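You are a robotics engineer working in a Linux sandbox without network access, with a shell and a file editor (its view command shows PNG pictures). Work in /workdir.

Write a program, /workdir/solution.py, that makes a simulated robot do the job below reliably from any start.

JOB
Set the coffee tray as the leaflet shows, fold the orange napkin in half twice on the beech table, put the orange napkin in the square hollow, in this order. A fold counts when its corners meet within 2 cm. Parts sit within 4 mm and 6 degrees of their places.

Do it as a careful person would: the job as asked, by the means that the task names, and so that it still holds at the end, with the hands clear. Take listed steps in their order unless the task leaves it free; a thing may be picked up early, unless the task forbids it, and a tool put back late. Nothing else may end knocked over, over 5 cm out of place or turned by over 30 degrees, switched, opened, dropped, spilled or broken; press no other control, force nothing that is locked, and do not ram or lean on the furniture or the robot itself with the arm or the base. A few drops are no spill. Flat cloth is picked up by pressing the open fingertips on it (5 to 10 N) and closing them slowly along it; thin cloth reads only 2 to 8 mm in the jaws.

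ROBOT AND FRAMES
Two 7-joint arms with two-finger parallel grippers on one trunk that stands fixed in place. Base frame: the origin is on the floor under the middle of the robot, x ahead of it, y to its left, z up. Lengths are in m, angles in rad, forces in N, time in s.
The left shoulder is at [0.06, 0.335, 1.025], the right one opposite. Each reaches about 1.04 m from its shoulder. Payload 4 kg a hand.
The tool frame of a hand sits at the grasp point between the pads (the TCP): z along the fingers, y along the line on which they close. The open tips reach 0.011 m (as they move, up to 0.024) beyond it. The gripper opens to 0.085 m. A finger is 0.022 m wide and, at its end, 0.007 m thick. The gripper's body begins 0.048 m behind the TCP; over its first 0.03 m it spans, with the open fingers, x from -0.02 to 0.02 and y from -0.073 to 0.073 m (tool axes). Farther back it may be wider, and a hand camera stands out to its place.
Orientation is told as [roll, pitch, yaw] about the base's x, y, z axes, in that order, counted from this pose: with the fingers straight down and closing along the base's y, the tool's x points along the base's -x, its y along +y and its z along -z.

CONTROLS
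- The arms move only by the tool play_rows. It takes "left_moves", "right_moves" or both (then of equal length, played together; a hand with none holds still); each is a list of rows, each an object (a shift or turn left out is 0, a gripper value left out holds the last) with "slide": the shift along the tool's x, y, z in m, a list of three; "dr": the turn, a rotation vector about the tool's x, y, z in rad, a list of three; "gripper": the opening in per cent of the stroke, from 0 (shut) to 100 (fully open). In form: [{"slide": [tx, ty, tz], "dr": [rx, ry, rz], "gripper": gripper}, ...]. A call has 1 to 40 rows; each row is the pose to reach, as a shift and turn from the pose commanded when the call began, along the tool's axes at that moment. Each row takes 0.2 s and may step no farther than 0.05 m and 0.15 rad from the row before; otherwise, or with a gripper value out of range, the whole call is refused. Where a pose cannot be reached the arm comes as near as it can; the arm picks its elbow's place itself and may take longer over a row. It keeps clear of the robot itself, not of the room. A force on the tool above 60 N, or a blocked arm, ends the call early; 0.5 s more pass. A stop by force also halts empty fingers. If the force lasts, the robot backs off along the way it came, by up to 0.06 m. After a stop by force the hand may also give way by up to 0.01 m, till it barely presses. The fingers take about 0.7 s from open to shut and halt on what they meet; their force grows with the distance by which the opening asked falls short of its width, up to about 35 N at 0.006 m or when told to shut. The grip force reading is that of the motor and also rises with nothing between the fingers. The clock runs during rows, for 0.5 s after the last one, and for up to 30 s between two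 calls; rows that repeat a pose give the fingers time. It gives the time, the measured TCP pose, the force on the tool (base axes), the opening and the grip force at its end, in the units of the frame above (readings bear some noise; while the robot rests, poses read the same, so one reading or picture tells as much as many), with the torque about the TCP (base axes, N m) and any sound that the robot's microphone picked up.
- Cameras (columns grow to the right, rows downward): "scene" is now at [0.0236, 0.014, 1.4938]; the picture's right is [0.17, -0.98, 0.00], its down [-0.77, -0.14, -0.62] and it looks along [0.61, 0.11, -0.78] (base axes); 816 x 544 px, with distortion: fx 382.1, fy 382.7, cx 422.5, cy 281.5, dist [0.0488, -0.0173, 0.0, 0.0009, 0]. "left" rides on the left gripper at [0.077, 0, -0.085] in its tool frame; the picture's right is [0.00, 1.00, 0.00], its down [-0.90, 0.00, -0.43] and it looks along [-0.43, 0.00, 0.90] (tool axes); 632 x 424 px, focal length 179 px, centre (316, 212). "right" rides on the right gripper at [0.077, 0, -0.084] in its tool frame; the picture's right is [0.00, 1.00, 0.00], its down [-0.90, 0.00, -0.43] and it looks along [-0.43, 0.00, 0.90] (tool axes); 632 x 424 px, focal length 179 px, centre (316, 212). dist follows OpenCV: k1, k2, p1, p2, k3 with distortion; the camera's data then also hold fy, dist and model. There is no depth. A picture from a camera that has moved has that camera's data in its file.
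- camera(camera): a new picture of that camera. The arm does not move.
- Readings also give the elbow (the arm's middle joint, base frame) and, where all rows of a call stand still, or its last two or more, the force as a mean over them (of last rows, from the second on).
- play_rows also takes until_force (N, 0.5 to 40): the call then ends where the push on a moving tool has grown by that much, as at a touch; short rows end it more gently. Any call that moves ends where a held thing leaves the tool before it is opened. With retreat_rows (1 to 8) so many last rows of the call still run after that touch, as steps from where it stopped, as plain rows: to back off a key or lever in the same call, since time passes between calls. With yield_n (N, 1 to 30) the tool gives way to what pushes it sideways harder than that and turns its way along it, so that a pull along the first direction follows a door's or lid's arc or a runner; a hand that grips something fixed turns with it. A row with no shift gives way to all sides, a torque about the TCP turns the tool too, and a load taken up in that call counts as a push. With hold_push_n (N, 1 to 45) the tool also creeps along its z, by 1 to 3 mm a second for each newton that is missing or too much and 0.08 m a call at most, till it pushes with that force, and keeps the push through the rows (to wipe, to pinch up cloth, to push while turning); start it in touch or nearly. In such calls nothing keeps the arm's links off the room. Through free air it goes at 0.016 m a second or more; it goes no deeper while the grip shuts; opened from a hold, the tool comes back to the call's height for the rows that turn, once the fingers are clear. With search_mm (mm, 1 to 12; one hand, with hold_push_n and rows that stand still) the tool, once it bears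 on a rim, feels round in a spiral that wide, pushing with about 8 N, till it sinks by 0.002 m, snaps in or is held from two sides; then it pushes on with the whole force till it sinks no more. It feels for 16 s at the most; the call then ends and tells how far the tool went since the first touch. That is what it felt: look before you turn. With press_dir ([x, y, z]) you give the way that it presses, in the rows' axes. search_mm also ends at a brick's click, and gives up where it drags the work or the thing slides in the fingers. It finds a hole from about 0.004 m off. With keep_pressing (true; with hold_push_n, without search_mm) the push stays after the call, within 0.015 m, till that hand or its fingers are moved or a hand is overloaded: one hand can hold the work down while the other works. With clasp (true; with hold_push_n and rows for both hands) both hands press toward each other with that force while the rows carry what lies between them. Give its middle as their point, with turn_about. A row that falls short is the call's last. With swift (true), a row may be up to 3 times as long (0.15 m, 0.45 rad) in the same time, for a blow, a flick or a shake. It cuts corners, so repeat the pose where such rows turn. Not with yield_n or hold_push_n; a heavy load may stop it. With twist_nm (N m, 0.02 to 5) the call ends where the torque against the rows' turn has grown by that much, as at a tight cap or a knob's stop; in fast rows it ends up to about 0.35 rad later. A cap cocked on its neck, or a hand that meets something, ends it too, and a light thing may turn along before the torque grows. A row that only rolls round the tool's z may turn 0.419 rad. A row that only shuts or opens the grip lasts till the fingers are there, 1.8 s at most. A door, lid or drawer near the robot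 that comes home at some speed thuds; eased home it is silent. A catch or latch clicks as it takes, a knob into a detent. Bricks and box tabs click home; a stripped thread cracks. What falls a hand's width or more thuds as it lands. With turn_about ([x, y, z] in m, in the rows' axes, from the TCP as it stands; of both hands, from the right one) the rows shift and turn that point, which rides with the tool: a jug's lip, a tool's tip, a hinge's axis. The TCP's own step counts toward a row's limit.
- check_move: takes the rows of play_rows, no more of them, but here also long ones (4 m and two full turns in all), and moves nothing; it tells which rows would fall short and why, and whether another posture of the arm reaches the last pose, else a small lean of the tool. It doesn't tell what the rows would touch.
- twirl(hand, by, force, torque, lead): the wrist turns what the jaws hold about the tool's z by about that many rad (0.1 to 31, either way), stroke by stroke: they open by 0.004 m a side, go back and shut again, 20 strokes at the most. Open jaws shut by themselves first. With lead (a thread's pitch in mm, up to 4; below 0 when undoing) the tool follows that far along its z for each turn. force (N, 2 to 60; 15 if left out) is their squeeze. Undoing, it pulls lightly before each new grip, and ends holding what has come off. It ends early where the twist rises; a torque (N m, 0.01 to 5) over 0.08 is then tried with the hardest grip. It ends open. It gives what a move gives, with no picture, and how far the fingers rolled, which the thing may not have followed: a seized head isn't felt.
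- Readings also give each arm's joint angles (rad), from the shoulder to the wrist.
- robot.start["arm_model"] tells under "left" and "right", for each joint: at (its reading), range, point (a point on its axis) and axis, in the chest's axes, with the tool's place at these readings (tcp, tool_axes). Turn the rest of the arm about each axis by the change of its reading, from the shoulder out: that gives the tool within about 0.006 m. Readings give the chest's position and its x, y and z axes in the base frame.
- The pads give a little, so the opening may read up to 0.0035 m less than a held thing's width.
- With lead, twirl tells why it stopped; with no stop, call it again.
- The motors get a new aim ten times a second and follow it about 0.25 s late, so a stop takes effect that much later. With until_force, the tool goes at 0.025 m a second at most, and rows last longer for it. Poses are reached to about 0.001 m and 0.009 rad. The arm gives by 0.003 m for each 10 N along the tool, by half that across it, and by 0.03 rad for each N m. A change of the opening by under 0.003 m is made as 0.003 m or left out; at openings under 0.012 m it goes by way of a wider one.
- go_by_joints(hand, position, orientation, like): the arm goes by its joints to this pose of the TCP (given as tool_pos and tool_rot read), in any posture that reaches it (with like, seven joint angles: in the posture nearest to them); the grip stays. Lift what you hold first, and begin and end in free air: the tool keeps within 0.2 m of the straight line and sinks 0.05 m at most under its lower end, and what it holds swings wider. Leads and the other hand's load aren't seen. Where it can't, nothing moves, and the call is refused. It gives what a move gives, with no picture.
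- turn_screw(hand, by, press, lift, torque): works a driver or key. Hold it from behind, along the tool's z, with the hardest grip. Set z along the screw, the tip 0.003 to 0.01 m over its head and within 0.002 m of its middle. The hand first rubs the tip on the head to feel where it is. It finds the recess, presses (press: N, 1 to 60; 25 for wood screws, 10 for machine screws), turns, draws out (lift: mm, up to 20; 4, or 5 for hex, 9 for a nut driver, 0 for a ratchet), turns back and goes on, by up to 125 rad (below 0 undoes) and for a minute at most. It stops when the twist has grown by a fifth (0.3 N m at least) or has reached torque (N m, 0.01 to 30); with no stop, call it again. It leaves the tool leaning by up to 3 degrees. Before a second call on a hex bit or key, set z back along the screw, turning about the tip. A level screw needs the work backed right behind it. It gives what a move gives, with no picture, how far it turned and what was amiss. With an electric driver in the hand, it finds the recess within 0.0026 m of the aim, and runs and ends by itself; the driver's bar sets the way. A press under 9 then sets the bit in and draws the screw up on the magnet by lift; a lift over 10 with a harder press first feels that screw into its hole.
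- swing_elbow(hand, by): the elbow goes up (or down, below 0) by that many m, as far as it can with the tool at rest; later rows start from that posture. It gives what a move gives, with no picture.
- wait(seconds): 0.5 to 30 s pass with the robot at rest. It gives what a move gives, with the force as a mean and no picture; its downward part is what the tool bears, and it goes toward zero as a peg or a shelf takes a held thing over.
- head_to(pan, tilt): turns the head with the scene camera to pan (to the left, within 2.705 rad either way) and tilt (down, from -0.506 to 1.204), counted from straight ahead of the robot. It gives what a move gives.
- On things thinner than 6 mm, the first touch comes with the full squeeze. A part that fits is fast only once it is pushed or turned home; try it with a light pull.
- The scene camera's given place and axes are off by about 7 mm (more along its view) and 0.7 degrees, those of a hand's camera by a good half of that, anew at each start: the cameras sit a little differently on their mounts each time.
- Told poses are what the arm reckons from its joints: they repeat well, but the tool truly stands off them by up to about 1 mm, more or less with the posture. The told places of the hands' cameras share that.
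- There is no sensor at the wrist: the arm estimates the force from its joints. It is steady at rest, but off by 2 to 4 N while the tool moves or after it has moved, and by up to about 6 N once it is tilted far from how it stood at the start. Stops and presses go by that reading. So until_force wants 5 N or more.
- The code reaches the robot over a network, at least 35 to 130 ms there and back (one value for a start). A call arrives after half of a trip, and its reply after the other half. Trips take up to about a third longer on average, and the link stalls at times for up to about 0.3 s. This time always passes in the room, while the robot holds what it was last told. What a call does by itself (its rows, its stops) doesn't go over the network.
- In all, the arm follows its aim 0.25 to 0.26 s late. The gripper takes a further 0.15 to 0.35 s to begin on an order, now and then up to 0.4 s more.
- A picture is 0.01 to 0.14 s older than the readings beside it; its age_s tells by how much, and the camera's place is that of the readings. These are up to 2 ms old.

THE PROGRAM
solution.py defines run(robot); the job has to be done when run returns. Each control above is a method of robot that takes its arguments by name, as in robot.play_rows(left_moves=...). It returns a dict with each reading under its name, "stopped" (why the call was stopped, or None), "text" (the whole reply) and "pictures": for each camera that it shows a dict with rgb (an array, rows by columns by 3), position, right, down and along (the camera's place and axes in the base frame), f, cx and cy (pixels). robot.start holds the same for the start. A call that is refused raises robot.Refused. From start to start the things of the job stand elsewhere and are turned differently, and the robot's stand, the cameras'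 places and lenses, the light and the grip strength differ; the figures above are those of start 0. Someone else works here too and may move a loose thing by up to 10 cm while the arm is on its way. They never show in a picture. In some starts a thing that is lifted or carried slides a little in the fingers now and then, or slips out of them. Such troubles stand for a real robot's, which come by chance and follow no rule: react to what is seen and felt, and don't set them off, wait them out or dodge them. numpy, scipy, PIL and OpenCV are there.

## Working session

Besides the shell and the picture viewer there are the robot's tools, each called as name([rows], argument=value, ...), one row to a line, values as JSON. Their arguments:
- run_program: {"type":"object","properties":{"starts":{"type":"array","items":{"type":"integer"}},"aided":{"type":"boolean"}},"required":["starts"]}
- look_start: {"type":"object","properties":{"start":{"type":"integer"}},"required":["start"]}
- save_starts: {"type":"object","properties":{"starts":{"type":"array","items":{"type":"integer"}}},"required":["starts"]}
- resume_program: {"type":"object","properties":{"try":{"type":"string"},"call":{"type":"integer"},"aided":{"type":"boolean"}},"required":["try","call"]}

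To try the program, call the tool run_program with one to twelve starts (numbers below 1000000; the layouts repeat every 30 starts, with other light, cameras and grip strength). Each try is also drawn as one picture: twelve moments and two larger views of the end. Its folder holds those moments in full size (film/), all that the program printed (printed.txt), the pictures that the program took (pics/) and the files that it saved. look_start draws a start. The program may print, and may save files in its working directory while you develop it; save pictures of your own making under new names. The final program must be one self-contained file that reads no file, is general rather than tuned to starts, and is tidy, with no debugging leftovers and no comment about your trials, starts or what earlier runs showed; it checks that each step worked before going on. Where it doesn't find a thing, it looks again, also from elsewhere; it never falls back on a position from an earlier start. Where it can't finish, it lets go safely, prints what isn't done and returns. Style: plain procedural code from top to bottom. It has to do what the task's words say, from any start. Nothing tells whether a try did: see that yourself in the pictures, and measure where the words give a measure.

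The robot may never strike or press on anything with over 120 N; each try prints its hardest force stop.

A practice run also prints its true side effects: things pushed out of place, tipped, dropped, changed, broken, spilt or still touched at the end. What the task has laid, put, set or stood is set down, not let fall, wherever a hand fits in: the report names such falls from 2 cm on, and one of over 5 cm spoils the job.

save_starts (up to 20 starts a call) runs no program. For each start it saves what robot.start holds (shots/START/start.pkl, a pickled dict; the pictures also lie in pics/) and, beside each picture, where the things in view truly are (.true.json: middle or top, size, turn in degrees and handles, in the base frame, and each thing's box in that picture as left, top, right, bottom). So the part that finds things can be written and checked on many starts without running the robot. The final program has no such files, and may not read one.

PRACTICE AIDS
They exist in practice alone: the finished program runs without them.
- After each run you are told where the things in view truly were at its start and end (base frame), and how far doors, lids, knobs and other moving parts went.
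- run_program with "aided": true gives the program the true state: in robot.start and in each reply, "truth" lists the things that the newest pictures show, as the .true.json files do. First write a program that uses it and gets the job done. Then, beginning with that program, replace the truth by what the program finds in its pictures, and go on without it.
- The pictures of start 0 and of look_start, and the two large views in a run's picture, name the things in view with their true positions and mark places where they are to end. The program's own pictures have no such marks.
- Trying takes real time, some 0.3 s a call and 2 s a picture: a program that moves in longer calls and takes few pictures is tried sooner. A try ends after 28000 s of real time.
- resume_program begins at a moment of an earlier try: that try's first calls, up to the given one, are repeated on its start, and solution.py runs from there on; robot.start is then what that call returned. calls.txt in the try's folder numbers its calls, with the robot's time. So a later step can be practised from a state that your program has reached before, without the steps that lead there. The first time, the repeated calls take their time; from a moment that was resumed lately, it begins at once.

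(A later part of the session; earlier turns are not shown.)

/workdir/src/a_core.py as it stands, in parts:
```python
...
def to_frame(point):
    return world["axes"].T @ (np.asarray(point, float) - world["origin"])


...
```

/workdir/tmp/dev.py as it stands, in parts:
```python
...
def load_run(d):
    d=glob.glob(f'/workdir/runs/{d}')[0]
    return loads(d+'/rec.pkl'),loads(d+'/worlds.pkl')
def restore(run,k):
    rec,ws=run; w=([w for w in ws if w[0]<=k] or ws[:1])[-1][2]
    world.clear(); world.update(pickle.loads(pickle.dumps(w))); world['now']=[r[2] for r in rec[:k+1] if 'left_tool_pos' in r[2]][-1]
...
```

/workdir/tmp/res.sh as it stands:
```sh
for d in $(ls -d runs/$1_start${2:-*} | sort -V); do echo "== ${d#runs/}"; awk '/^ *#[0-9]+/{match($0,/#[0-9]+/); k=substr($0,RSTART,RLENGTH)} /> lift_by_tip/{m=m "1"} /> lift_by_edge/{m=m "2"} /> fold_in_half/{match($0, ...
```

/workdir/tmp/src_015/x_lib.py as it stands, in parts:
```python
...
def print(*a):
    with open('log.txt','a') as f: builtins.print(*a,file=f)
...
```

View /workdir/tmp/a.jpg

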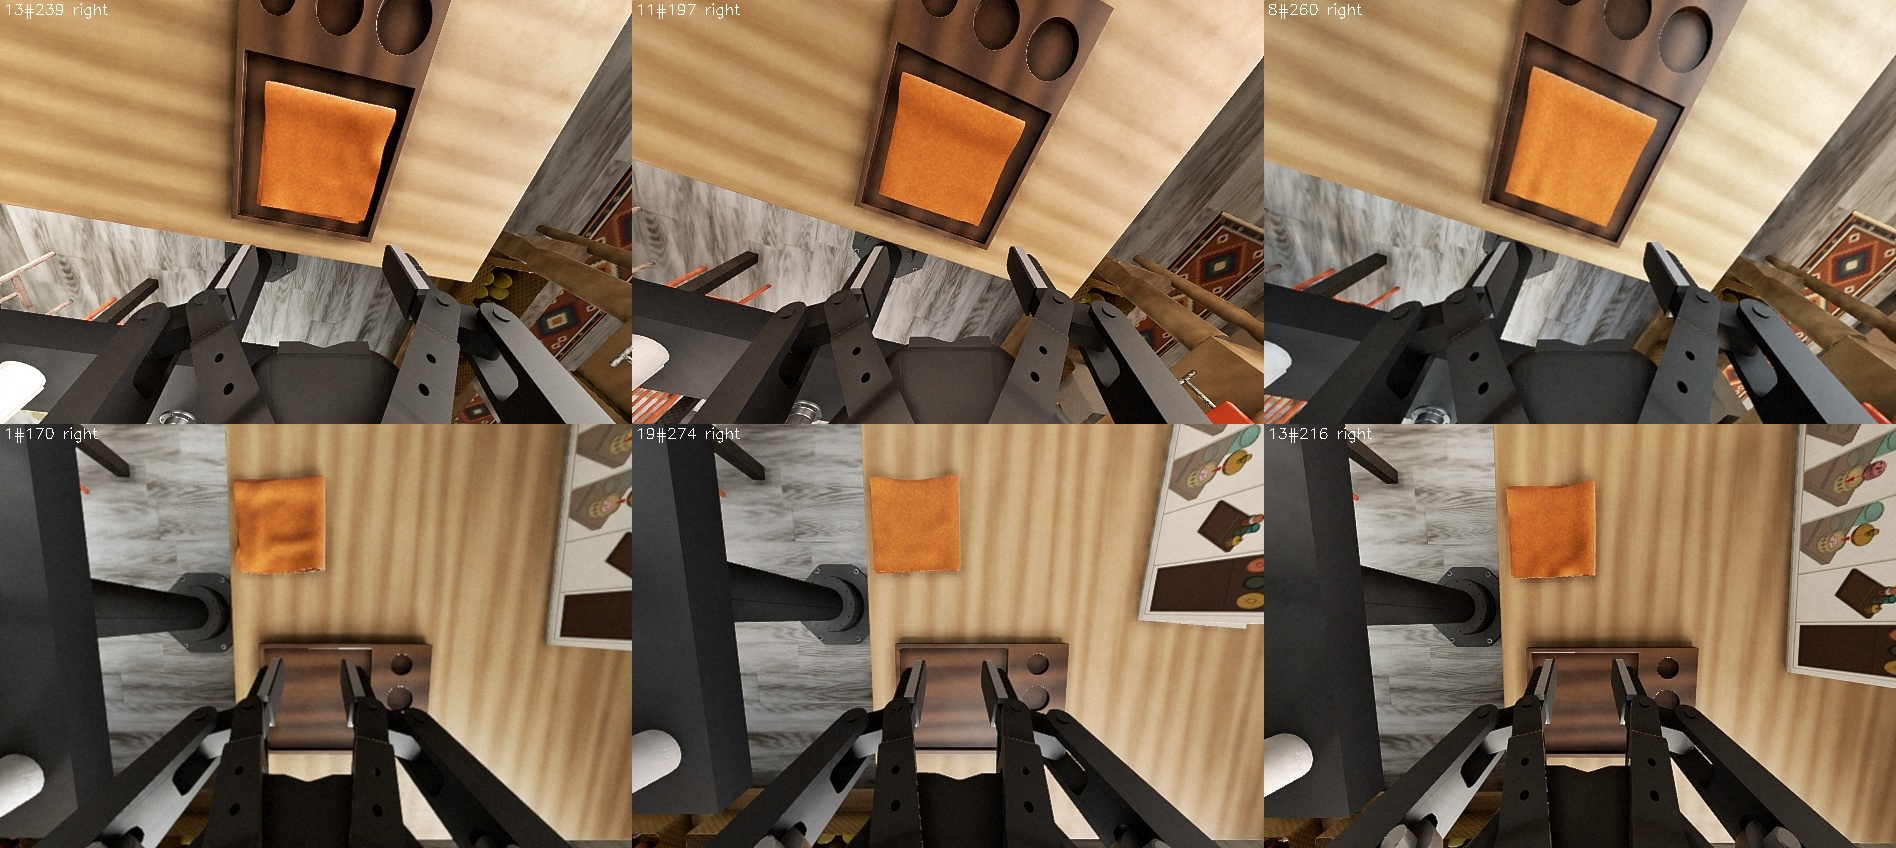

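```bash
cd /workdir; cat tmp/dev.py; cat > tmp/t90.py <<'E'
exec(open('/workdir/tmp/dev.py').read())
for s,a in ((1,184),(19,288),(13,230),(11,188),(8,251),(10,249),(26,201)):
    run=load_run(f'038_start{s}'); restore(run,a)
    print('start',s)
    for k in range(a,a+5):
        for t in run[0][k][2].get('truth') or []:
            if 'napkin' in t['name']:
                print(k,(1000*to_frame(t['centre'])).round(),[(1000*to_frame(list(c)+[0.74]*(3-len(c)))).round().astype(int).tolist()[:2] for c in t['corners']],t['lies_open'],round(1000*t['top_z']-740), 'w',run[0][k][2]['left_width'])
E
python3 tmp/t90.py
```

```text
import glob,pickle,time,sys
for f in sorted(glob.glob('/workdir/src/[a-w]_*.py')): exec(compile(open(f).read(),f,'exec'))
np.set_printoptions(suppress=True,linewidth=200,precision=4)
def load9(s):
    p=pickle.load(open(f'/workdir/runs/009_start{s}/pics.pkl','rb')); world.update(axes=np.eye(3),origin=np.array([0,0,0.74])); V={}; th={}
    for n,q in p.items():
        world['now']=q['state']; V[n]=make_view(n[:-1],q); th.update({t['name']:t for t in q['truth']})
    for h in HANDS:
        v0=V[h+'0']; A=v0['axes'].T@v0['tool'][1]; b=v0['axes'].T@(v0['tool'][0]-v0['position'])
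        for n,v in V.items():
            if n.startswith(h): v['tool']=v['position']+v['axes']@b,v['axes']@A
    return V,th
import json
def load_shot(s):
    st=pickle.load(open(f'/workdir/shots/{s}/start.pkl','rb')); world.update(axes=np.eye(3),origin=np.array([0,0,0.74]),now=st); th={}
    for f in glob.glob(f'/workdir/shots/{s}/pics/*.true.json'): th.update({t['name']:t for t in json.load(open(f))['things']})
    return {c:make_view(c,p) for c,p in st['pictures'].items()},th
NAMES={'holder':'copper cup holder','cup':'porcelain cup','dome':'copper dome','tumbler':'teal tumbler','dish':'brass sweet dish','sweet':'pink sweet','lid':'brass dish lid','tray':'walnut coffee tray','blue tray':'blue cup tray'}
def draw(view,pts,centre,half=45,zoom=4):
    c=project(view,centre); M=np.array([[zoom,0,-zoom*(c[0]-half)],[0,zoom,-zoom*(c[1]-half)]],float)
    im=cv2.warpAffine(view['rgb'][...,::-1].copy(),M,(int(2*half*zoom),)*2,flags=cv2.INTER_CUBIC)
    for p in project(view,pts): cv2.circle(im,tuple(np.clip(M@[*p,1],-9999,9999).round().astype(int).tolist()),0,(0,255,0),-1)
    return im
def sheet(tiles,n,f='/workdir/tmp/a.png'):
    tiles=list(tiles)
    while len(tiles)%n: tiles.append(tiles[0]*0)
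    cv2.imwrite(f,np.vstack([np.hstack(tiles[i:i+n]) for i in range(0,len(tiles),n)]))
def yaw(R): return round(np.degrees(np.arctan2(R[1,0],R[0,0])),1)
def loads(f):
    out=[]
    with open(f,'rb') as fh:
        while True:
            try: out.append(pickle.load(fh))
            except EOFError: return out
def load_run(d):
    d=glob.glob(f'/workdir/runs/{d}')[0]
    return loads(d+'/rec.pkl'),loads(d+'/worlds.pkl')
def restore(run,k):
    rec,ws=run; w=([w for w in ws if w[0]<=k] or ws[:1])[-1][2]
    world.clear(); world.update(pickle.loads(pickle.dumps(w))); world['now']=[r[2] for r in rec[:k+1] if 'left_tool_pos' in r[2]][-1]
def truth_at(run,k):
    th={}
    for r in run[0][:k+1]: th.update({t['name']:t for t in r[2].get('truth') or []})
    return th
def view_at(run,k,cal=True):
    rec=run[0]; c=rec[k][1]['camera']; p=dict(rec[k][2]['pictures'][c]); p['rgb']=cv2.imdecode(p['rgb'],1)
    old=world.get('now'); world['now']=[r[2] for r in rec[:k+1] if 'left_tool_pos' in r[2]][-1]
    v=make_view(c,p); world['now']=old
    return prepared(remounted(v,world['mount'].get(c,np.zeros(6)))) if cal else v
def cams(run): return [k for k,r in enumerate(run[0]) if r[0]=='camera']
start 1
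184 [28. -3.  1.] [[-23, 48], [-14, -87], [115, -39], [59, 97]] 0.21 18 w 0.0023
185 [114.  -4. 132.] [[112, 90], [101, -88], [124, -80], [119, 97]] 0.1 181 w 0.0023
186 [ 138. -304.   15.] [[79, -250], [102, -389], [227, -339], [167, -205]] 0.22 41 w 0.0023
187 [ 137. -304.   16.] [[76, -248], [105, -391], [227, -340], [168, -205]] 0.23 44 w 0.0145
188 [ 136. -304.   14.] [[76, -247], [97, -396], [227, -340], [168, -205]] 0.24 44 w 0.0145
start 19
288 [38. -3.  3.] [[-17, 58], [-17, -81], [120, -59], [91, 87]] 0.24 16 w 0.0032
289 [115.  -5. 123.] [[103, 82], [99, -83], [145, -59], [116, 85]] 0.09 181 w 0.0027
290 [ 143. -301.   16.] [[94, -240], [95, -378], [226, -354], [197, -210]] 0.23 40 w 0.0027
291 [ 143. -301.   15.] [[93, -240], [94, -378], [228, -354], [197, -210]] 0.24 41 w 0.0141
292 [ 142. -301.   13.] [[92, -238], [82, -379], [228, -354], [197, -210]] 0.24 37 w 0.0141
start 13
230 [ 48. -13.   3.] [[-22, 65], [-21, -84], [123, -84], [123, 64]] 0.26 13 w 0.0032
231 [115. -14. 116.] [[94, 64], [97, -84], [128, -87], [130, 62]] 0.08 181 w 0.0029
232 [ 152. -317.   16.] [[90, -239], [96, -389], [225, -388], [224, -239]] 0.25 40 w 0.0029
233 [ 151. -317.   14.] [[89, -243], [93, -386], [225, -388], [224, -239]] 0.26 42 w 0.0139
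234 [ 150. -317.   11.] [[79, -237], [77, -385], [225, -388], [224, -239]] 0.27 22 w 0.0139
start 11
188 [ 50. -11.   3.] [[-23, 66], [-20, -82], [125, -80], [123, 68]] 0.24 17 w 0.0029
189 [114. -10. 111.] [[98, -81], [126, -81], [132, 68], [94, 65]] 0.07 178 w 0.0029
190 [ 154. -304.   14.] [[90, -229], [95, -375], [229, -372], [224, -224]] 0.25 38 w 0.0029
191 [ 153. -304.   14.] [[89, -231], [96, -373], [229, -372], [224, -224]] 0.25 41 w 0.014
192 [ 152. -304.   11.] [[79, -228], [84, -377], [229, -372], [224, -224]] 0.27 24 w 0.014
start 8
251 [ 46. -12.   3.] [[-25, 63], [-26, -82], [123, -83], [121, 65]] 0.25 13 w 0.0028
252 [115. -12. 116.] [[92, 63], [92, -82], [133, -82], [121, 65]] 0.07 181 w 0.0028
253 [ 151. -304.   15.] [[90, -228], [91, -374], [224, -375], [224, -226]] 0.25 40 w 0.0028
254 [ 150. -303.   14.] [[90, -231], [88, -371], [225, -374], [224, -225]] 0.26 45 w 0.014
255 [ 148. -303.   11.] [[77, -226], [76, -375], [225, -374], [223, -225]] 0.27 22 w 0.014
start 10
249 [44. -7.  3.] [[-28, 66], [-25, -79], [122, -77], [119, 72]] 0.26 13 w 0.0027
250 [110.  -8. 118.] [[88, 66], [94, -79], [126, -78], [122, 70]] 0.08 185 w 0.0027
251 [ 147. -307.   15.] [[84, -234], [90, -379], [224, -376], [217, -227]] 0.24 42 w 0.0027
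252 [ 146. -307.   14.] [[83, -238], [87, -374], [224, -376], [217, -227]] 0.25 46 w 0.0139
253 [ 145. -307.   11.] [[70, -232], [76, -380], [223, -376], [217, -227]] 0.26 22 w 0.0139
start 26
201 [ 48. -18.   4.] [[-23, 57], [-25, -87], [112, -90], [122, 59]] 0.25 26 w 0.0032
202 [114. -18. 115.] [[95, 60], [94, -85], [133, -89], [129, 58]] 0.08 184 w 0.0032
203 [ 151. -313.   16.] [[91, -235], [93, -384], [220, -385], [223, -235]] 0.23 43 w 0.0032
204 [ 150. -314.   14.] [[90, -239], [91, -380], [221, -385], [223, -236]] 0.24 44 w 0.0141
205 [ 149. -314.   11.] [[80, -235], [79, -386], [221, -385], [223, -236]] 0.24 29 w 0.0141
```

```bash
cd /workdir; cat > tmp/t90.py <<'E'
exec(open('/workdir/tmp/dev.py').read())
for s,a in ((1,179),(19,283),(13,225)):
    run=load_run(f'038_start{s}'); restore(run,a)
    print('start',s)
    for k in range(a,a+5):
        print(run[0][k][0], run[0][k][2]['clock'], np.round(run[0][k][2]['left_joint angles'],2))
        for t in run[0][k][2].get('truth') or []:
            if 'napkin' in t['name']:
                print(k,(1000*to_frame(t['centre'])).round(),[(1000*to_frame(list(c)+[0.74]*(3-len(c)))).round().astype(int).tolist()[:2] for c in t['corners']],t['lies_open'],round(1000*t['top_z']-740), 'w',run[0][k][2]['left_width'])
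E
python3 tmp/t90.py; for s in 0 5 6 8 10 11 13 14 22 26; do sh tmp/res.sh 038 $s | cut -c1-130; done
```

```text
start 1
play_rows 374.4 [ 0.34  0.7  -0.11  1.6   0.09  0.84 -0.48]
179 [ 49. -13.   3.] [[-20, 63], [-15, -85], [126, -80], [122, 69]] 0.26 18 w 0.0848
play_rows 377.0 [ 0.34  0.7  -0.1   1.6   0.09  0.84 -0.48]
180 [ 49. -13.   3.] [[-20, 63], [-17, -85], [126, -80], [122, 69]] 0.26 18 w 0.0848
go_by_joints 381.8 [-1.26  1.42 -1.21  2.37 -0.93  0.03  0.5 ]
181 [26. -3. -2.] [[-26, 41], [-14, -87], [114, -36], [57, 100]] 0.21 17 w 0.0848
play_rows 383.8 [-1.61  2.16 -0.85  2.3  -0.3  -0.14  0.99]
182 [26. -3. -2.] [[-26, 41], [-14, -87], [114, -36], [57, 100]] 0.21 17 w 0.0548
play_rows 386.1 [-1.45  2.14 -0.93  2.36  0.26 -0.38  0.39]
183 [28. -3.  2.] [[-15, 57], [-14, -87], [115, -38], [61, 98]] 0.21 18 w 0.0548
start 19
play_rows 573.6 [ 0.4   0.71 -0.19  1.6   0.16  0.84 -0.64]
283 [51. -8.  2.] [[-18, 69], [-18, -80], [129, -77], [126, 71]] 0.27 11 w 0.0853
play_rows 576.2 [ 0.4   0.71 -0.19  1.6   0.16  0.84 -0.64]
284 [51. -8.  2.] [[-18, 69], [-16, -81], [129, -78], [126, 71]] 0.27 12 w 0.0853
go_by_joints 581.0 [-1.11  1.48 -1.26  2.44 -0.14 -0.22 -0.33]
285 [35. -3.  1.] [[-38, 45], [-17, -81], [113, -59], [87, 87]] 0.24 19 w 0.0853
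play_rows 583.0 [-1.39  2.17 -0.79  2.34  0.52 -0.36  0.18]
286 [35. -3.  1.] [[-38, 45], [-17, -81], [113, -59], [87, 87]] 0.24 19 w 0.0552
play_rows 585.3 [-1.16  2.09 -0.85  2.39  0.63 -0.69  0.01]
287 [37. -3.  4.] [[-15, 58], [-17, -81], [119, -58], [91, 88]] 0.24 16 w 0.0552
start 13
play_rows 448.9 [ 0.44  0.74 -0.08  1.51  0.06  0.89 -0.53]
225 [ 48. -13.   2.] [[-22, 61], [-20, -85], [123, -84], [123, 65]] 0.26 13 w 0.0847
play_rows 451.5 [ 0.45  0.75 -0.08  1.51  0.06  0.89 -0.53]
226 [ 48. -13.   2.] [[-23, 60], [-21, -84], [123, -84], [123, 65]] 0.26 13 w 0.0847
go_by_joints 456.2 [-1.12  1.48 -1.26  2.44 -0.16 -0.22 -0.31]
227 [ 48. -13.   2.] [[-23, 60], [-21, -84], [123, -84], [123, 65]] 0.26 13 w 0.0847
play_rows 458.2 [-1.41  2.16 -0.79  2.34  0.5  -0.34  0.21]
228 [ 48. -13.   2.] [[-23, 60], [-21, -84], [123, -84], [123, 65]] 0.26 13 w 0.0548
play_rows 460.4 [-1.18  2.1  -0.84  2.39  0.65 -0.67  0.  ]
229 [ 48. -13.   3.] [[-22, 60], [-21, -84], [123, -84], [123, 64]] 0.26 13 w 0.0548
== 038_start0
#28 {'two': 0,'bite': 0.016,'ahead': 0,'press': 10,'depth': 0.045}
#158 122q1ssss trail [-1.  0.] -0.021 272 of 218 behind 221 w 1.6 1.6
#163 trail [29.  4.] -0.026 273 of 218 behind 216 w 1.6 1.6
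#225 q1ssss trail [ 4. 24.] 0.051 231 of 203 behind 216 w 1.6 1.6
#230 trail [31. 26.] 0.06 234 of 203 behind 214 w 1.6 1.6
#292 q2ssss trail [-5. -8.] 0.05 260 of 185 behind 225 w 1.6 1.6
#297 trail [ 27. -11.] 0.063 269 of 185 behind 218 w 1.6 1.6
#356 2q0s trail [17. -7.] 0.062 275 of 293 behind 203 w 1.6 1.6
#410 q-1sss trail [  1. -17.] 0.006 252 of 155 behind 219 w 1.6 1.6
#415 trail [24. -5.] 0.03 228 of 155 behind 221 w 1.6 1.6
#424      log('RESULT done',fold_and_put_napkin())
#424  ZeroDivisionError
== 038_start5
#28 {'two': 0,'bite': 0.02,'ahead': 0,'press': 10,'depth': 0.07}
#138 12q1ssss trail [ 81. -24.] -0.068 298 of 290 behind 139 w 1.9 3.0
#174 q0s trail [14. -2.] 0.052 281 of 295 behind 206 w 1.5 1.5
#228 q-1sss trail [20. 17.] 0.068 223 of 177 behind 200 w 3.0 1.5
#290 q-1ssss trail [19.  7.] 0.148 258 of 178 behind 201 w 1.9 1.5
#349 2q0s trail [ 13. -28.] -0.001 278 of 299 behind 207 w 1.5 1.5
#376 q0 trail [20.  0.] 0.012 296 of 294 behind 200 w 1.5 1.5
#390      log('RESULT done',fold_and_put_napkin())
#390  ZeroDivisionError
== 038_start6
#28 {'two': 1,'bite': 0.02,'ahead': 0,'press': 10,'depth': 0.045}
#116 12q-1ss trail [ 13. -11.] 0.065 290 of 272 behind 207 w 1.6 1.6
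#121 trail [ 37. -13.] 0.061 290 of 272 behind 208 w 1.6 1.6
#157 q0s trail [  3. -11.] 0.014 291 of 293 behind 217 w 1.6 1.6
#162 trail [ 31. -11.] 0.004 291 of 293 behind 214 w 1.6 1.6
#176 fold1 [27,137,1] [15,3,0] [0,1,0] [8,-292,7] max 295 top 14 [297,147,300,146] [11,3]
#219 q1ssX fold1 [-12,-105,-64] [-4,27,-11] [-7,0,-2] [232,33,73] max 250 top 15 [155,248,147,227] [-42,10]
#349 2212q1ss trail [ 60. -14.] 0.148 158 of 271 behind 160 w 2.0 2.0
#359      log('RESULT done',fold_and_put_napkin())
#359  ZeroDivisionError
== 038_start8
#28 {'two': 0,'bite': 0.016,'ahead': 0,'press': 10,'depth': 0.07}
#134 12q-1ssss trail [ -7. -16.] 0.066 270 of 203 behind 227 w 1.8 1.8
#139 trail [ 21. -14.] 0.047 272 of 203 behind 224 w 1.8 1.8
#175 q0s trail [ 13. -10.] 0.036 292 of 293 behind 207 w 1.8 2.1
#188 fold1 [14,138,1] [2,0,2] [5,2,5] [-6,-293,2] max 293 top 9 [292,150,300,148] [10,7]
#223 q1ss trail [ 19. -11.] -0.083 153 of 148 behind 201 w 2.1 2.1
#237 fold2 [25,-83,3] [0,4,3] [0,3,0] [-1,-3,-2] max 8 top 13 [149,149,151,150] [7,5]
#260 put,outside -14
#260 fold2 [78,-372,11] [1,2,3] [2,2,0] [-2,-3,-2] max 7 top 22 [149,147,152,147] [8,3]
#260 done 3
#331 121     log('RESULT done',fold_and_put_napkin())
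#331  ZeroDivisionError
== 038_start10
#28 {'two': 1,'bite': 0.016,'ahead': 0,'press': 10,'depth': 0.07}
#138 12q-1ssss trail [90. -3.] 0.001 290 of 251 behind 130 w 1.5 2.0
#173 q0s trail [18.  1.] 0.052 289 of 293 behind 202 w 1.5 1.5
#186 fold1 [23,150,1] [-3,0,6] [2,1,1] [-12,-295,0] max 295 top 12 [295,148,300,147] [10,5]
#221 q1ss trail [20. -5.] 0.031 144 of 146 behind 200 w 2.0 2.0
#235 fold2 [21,-76,4] [1,-4,3] [1,-1,-1] [0,-2,-1] max 5 top 13 [149,146,150,149] [7,7]
#258 put,outside -14
#258 fold2 [76,-376,12] [2,-4,2] [1,-2,0] [-1,-2,-2] max 5 top 22 [149,143,152,142] [7,-2]
#258 done 3
#341 12q0s trail [12. -6.] 0.014 281 of 290 behind 208 w 1.5 1.5
#354      log('RESULT done',fold_and_put_napkin())
#354  ZeroDivisionError
== 038_start11
#28 {'two': 0,'bite': 0.02,'ahead': 0.007,'press': 10,'depth': 0.045}
#107 12q0s trail [7. 7.] 0.053 287 of 290 behind 213 w 1.4 1.4
#112 trail [37.  5.] 0.065 287 of 290 behind 208 w 1.4 1.4
#125 fold1 [42,151,2] [-1,0,1] [10,6,1] [-16,-292,-1] max 292 top 12 [292,147,299,148] [9,6]
#160 q1ss trail [22. -7.] -0.008 150 of 146 behind 198 w 2.2 2.2
#174 fold2 [22,-80,5] [1,-2,1] [3,3,-4] [3,-2,0] max 7 top 16 [148,149,153,149] [8,6]
#197 put,outside -12
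#197 fold2 [83,-374,13] [1,-3,1] [2,3,-4] [2,-3,0] max 6 top 24 [149,146,155,146] [10,2]
#197 done 3
#301 122q0s trail [16. -3.] 0.078 279 of 291 behind 204 w 1.4 1.4
#306 trail [42. -3.] 0.071 280 of 291 behind 203 w 1.4 1.4
#319      log('RESULT done',fold_and_put_napkin())
#319  ZeroDivisionError
== 038_start13
#28 {'two': 1,'bite': 0.02,'ahead': 0.007,'press': 10,'depth': 0.07}
#119 12q-1ss trail [-1.  1.] -0.006 294 of 279 behind 221 w 1.7 2.0
#124 trail [31.  2.] -0.009 296 of 279 behind 214 w 1.7 2.0
#159 q0s trail [15.  9.] 0.067 295 of 299 behind 205 w 1.7 1.7
#164 trail [37.  8.] 0.063 297 of 299 behind 208 w 1.7 1.7
#177 fold1 [43,155,1] [-1,1,0] [-3,0,0] [-9,-292,7] max 293 top 11 [300,149,302,149] [14,6]
#203 q1s trail [25. -9.] -0.05 149 of 151 behind 195 w 2.0 2.0
#216 fold2 [30,-82,2] [1,-3,1] [-1,0,0] [-4,3,-1] max 8 top 13 [157,147,154,149] [13,4]
#239 put,outside -10
#239 fold2 [82,-387,11] [2,-4,1] [0,-1,0] [-5,3,-2] max 10 top 22 [153,146,153,146] [9,2]
#239 done 3
#320 122     log('RESULT done',fold_and_put_napkin())
#320  ZeroDivisionError
== 038_start14
#28 {'two': 0,'bite': 0.016,'ahead': 0.007,'press': 10,'depth': 0.07}
#134 12q-1ssss trail [35. 40.] 0.148 272 of 244 behind 185 w 1.7 1.7
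#256 q0sXq0sX2q0s trail [ 4. -0.] 0.047 295 of 279 behind 216 w 1.7 1.7
#261 trail [32. -1.] 0.034 296 of 279 behind 213 w 1.7 1.7
#400 q0sXq0sssXq2ssss trail [ -4. -19.] -0.034 249 of 183 behind 224 w 1.7 1.7
#405 trail [ 29. -17.] -0.027 254 of 183 behind 216 w 1.7 1.7
#414      log('RESULT done',fold_and_put_napkin())
#414  ZeroDivisionError
== 038_start22
#28 {'two': 0,'bite': 0.02,'ahead': 0.007,'press': 10,'depth': 0.07}
#122 12q1sss trail [158.  -6.] -0.074 287 of 252 behind 62 w 1.9 1.9
#157 q0s trail [2. 4.] 0.027 294 of 290 behind 218 w 1.6 1.6
#162 trail [36.  5.] 0.021 296 of 290 behind 209 w 1.6 1.6
#175 fold1 [38,151,1] [1,4,0] [-3,5,0] [-3,-295,0] max 299 top 11 [299,146,297,144] [13,3]
#210 q1ss trail [  40. -371.] -0.108 231 of 147 behind 180 w 1.6 1.9
#219 fold1 [268,-74,1] [7,1,1] [9,10,-2] [-205,61,2] max 220 top 23 [129,260,154,228] [-31,10]
#356 222q0sX2     log('RESULT done',fold_and_put_napkin())
#356  ZeroDivisionError
== 038_start26
#28 {'two': 1,'bite': 0.02,'ahead': 0.007,'press': 10,'depth': 0.07}
#116 12q0ss trail [16. -9.] 0.02 287 of 291 behind 204 w 1.6 1.6
#129 fold1 [17,133,5] [-4,4,1] [1,-5,1] [-5,-283,-4] max 292 top 10 [292,147,302,149] [12,5]
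#164 q1ss trail [ 27. -21.] -0.065 146 of 149 behind 193 w 1.9 1.9
#178 fold2 [32,-93,4] [-2,-3,1] [-3,-2,-3] [2,0,0] max 5 top 26 [152,142,157,149] [12,5]
#210 s put,outside -14
#210 fold2 [81,-383,11] [-2,-3,1] [-4,-1,-2] [2,0,0] max 5 top 29 [150,144,155,149] [9,3]
#210 done 3
#323 122q1ss trail [76. 20.] 0.148 292 of 267 behind 144 w 1.6 1.6
#358 q0s trail [ 5. -7.] 0.041 296 of 290 behind 215 w 1.6 1.6
#363 trail [34. -7.] 0.044 296 of 290 behind 211 w 1.6 1.6
#376      log('RESULT done',fold_and_put_napkin())
#376  ZeroDivisionError
```

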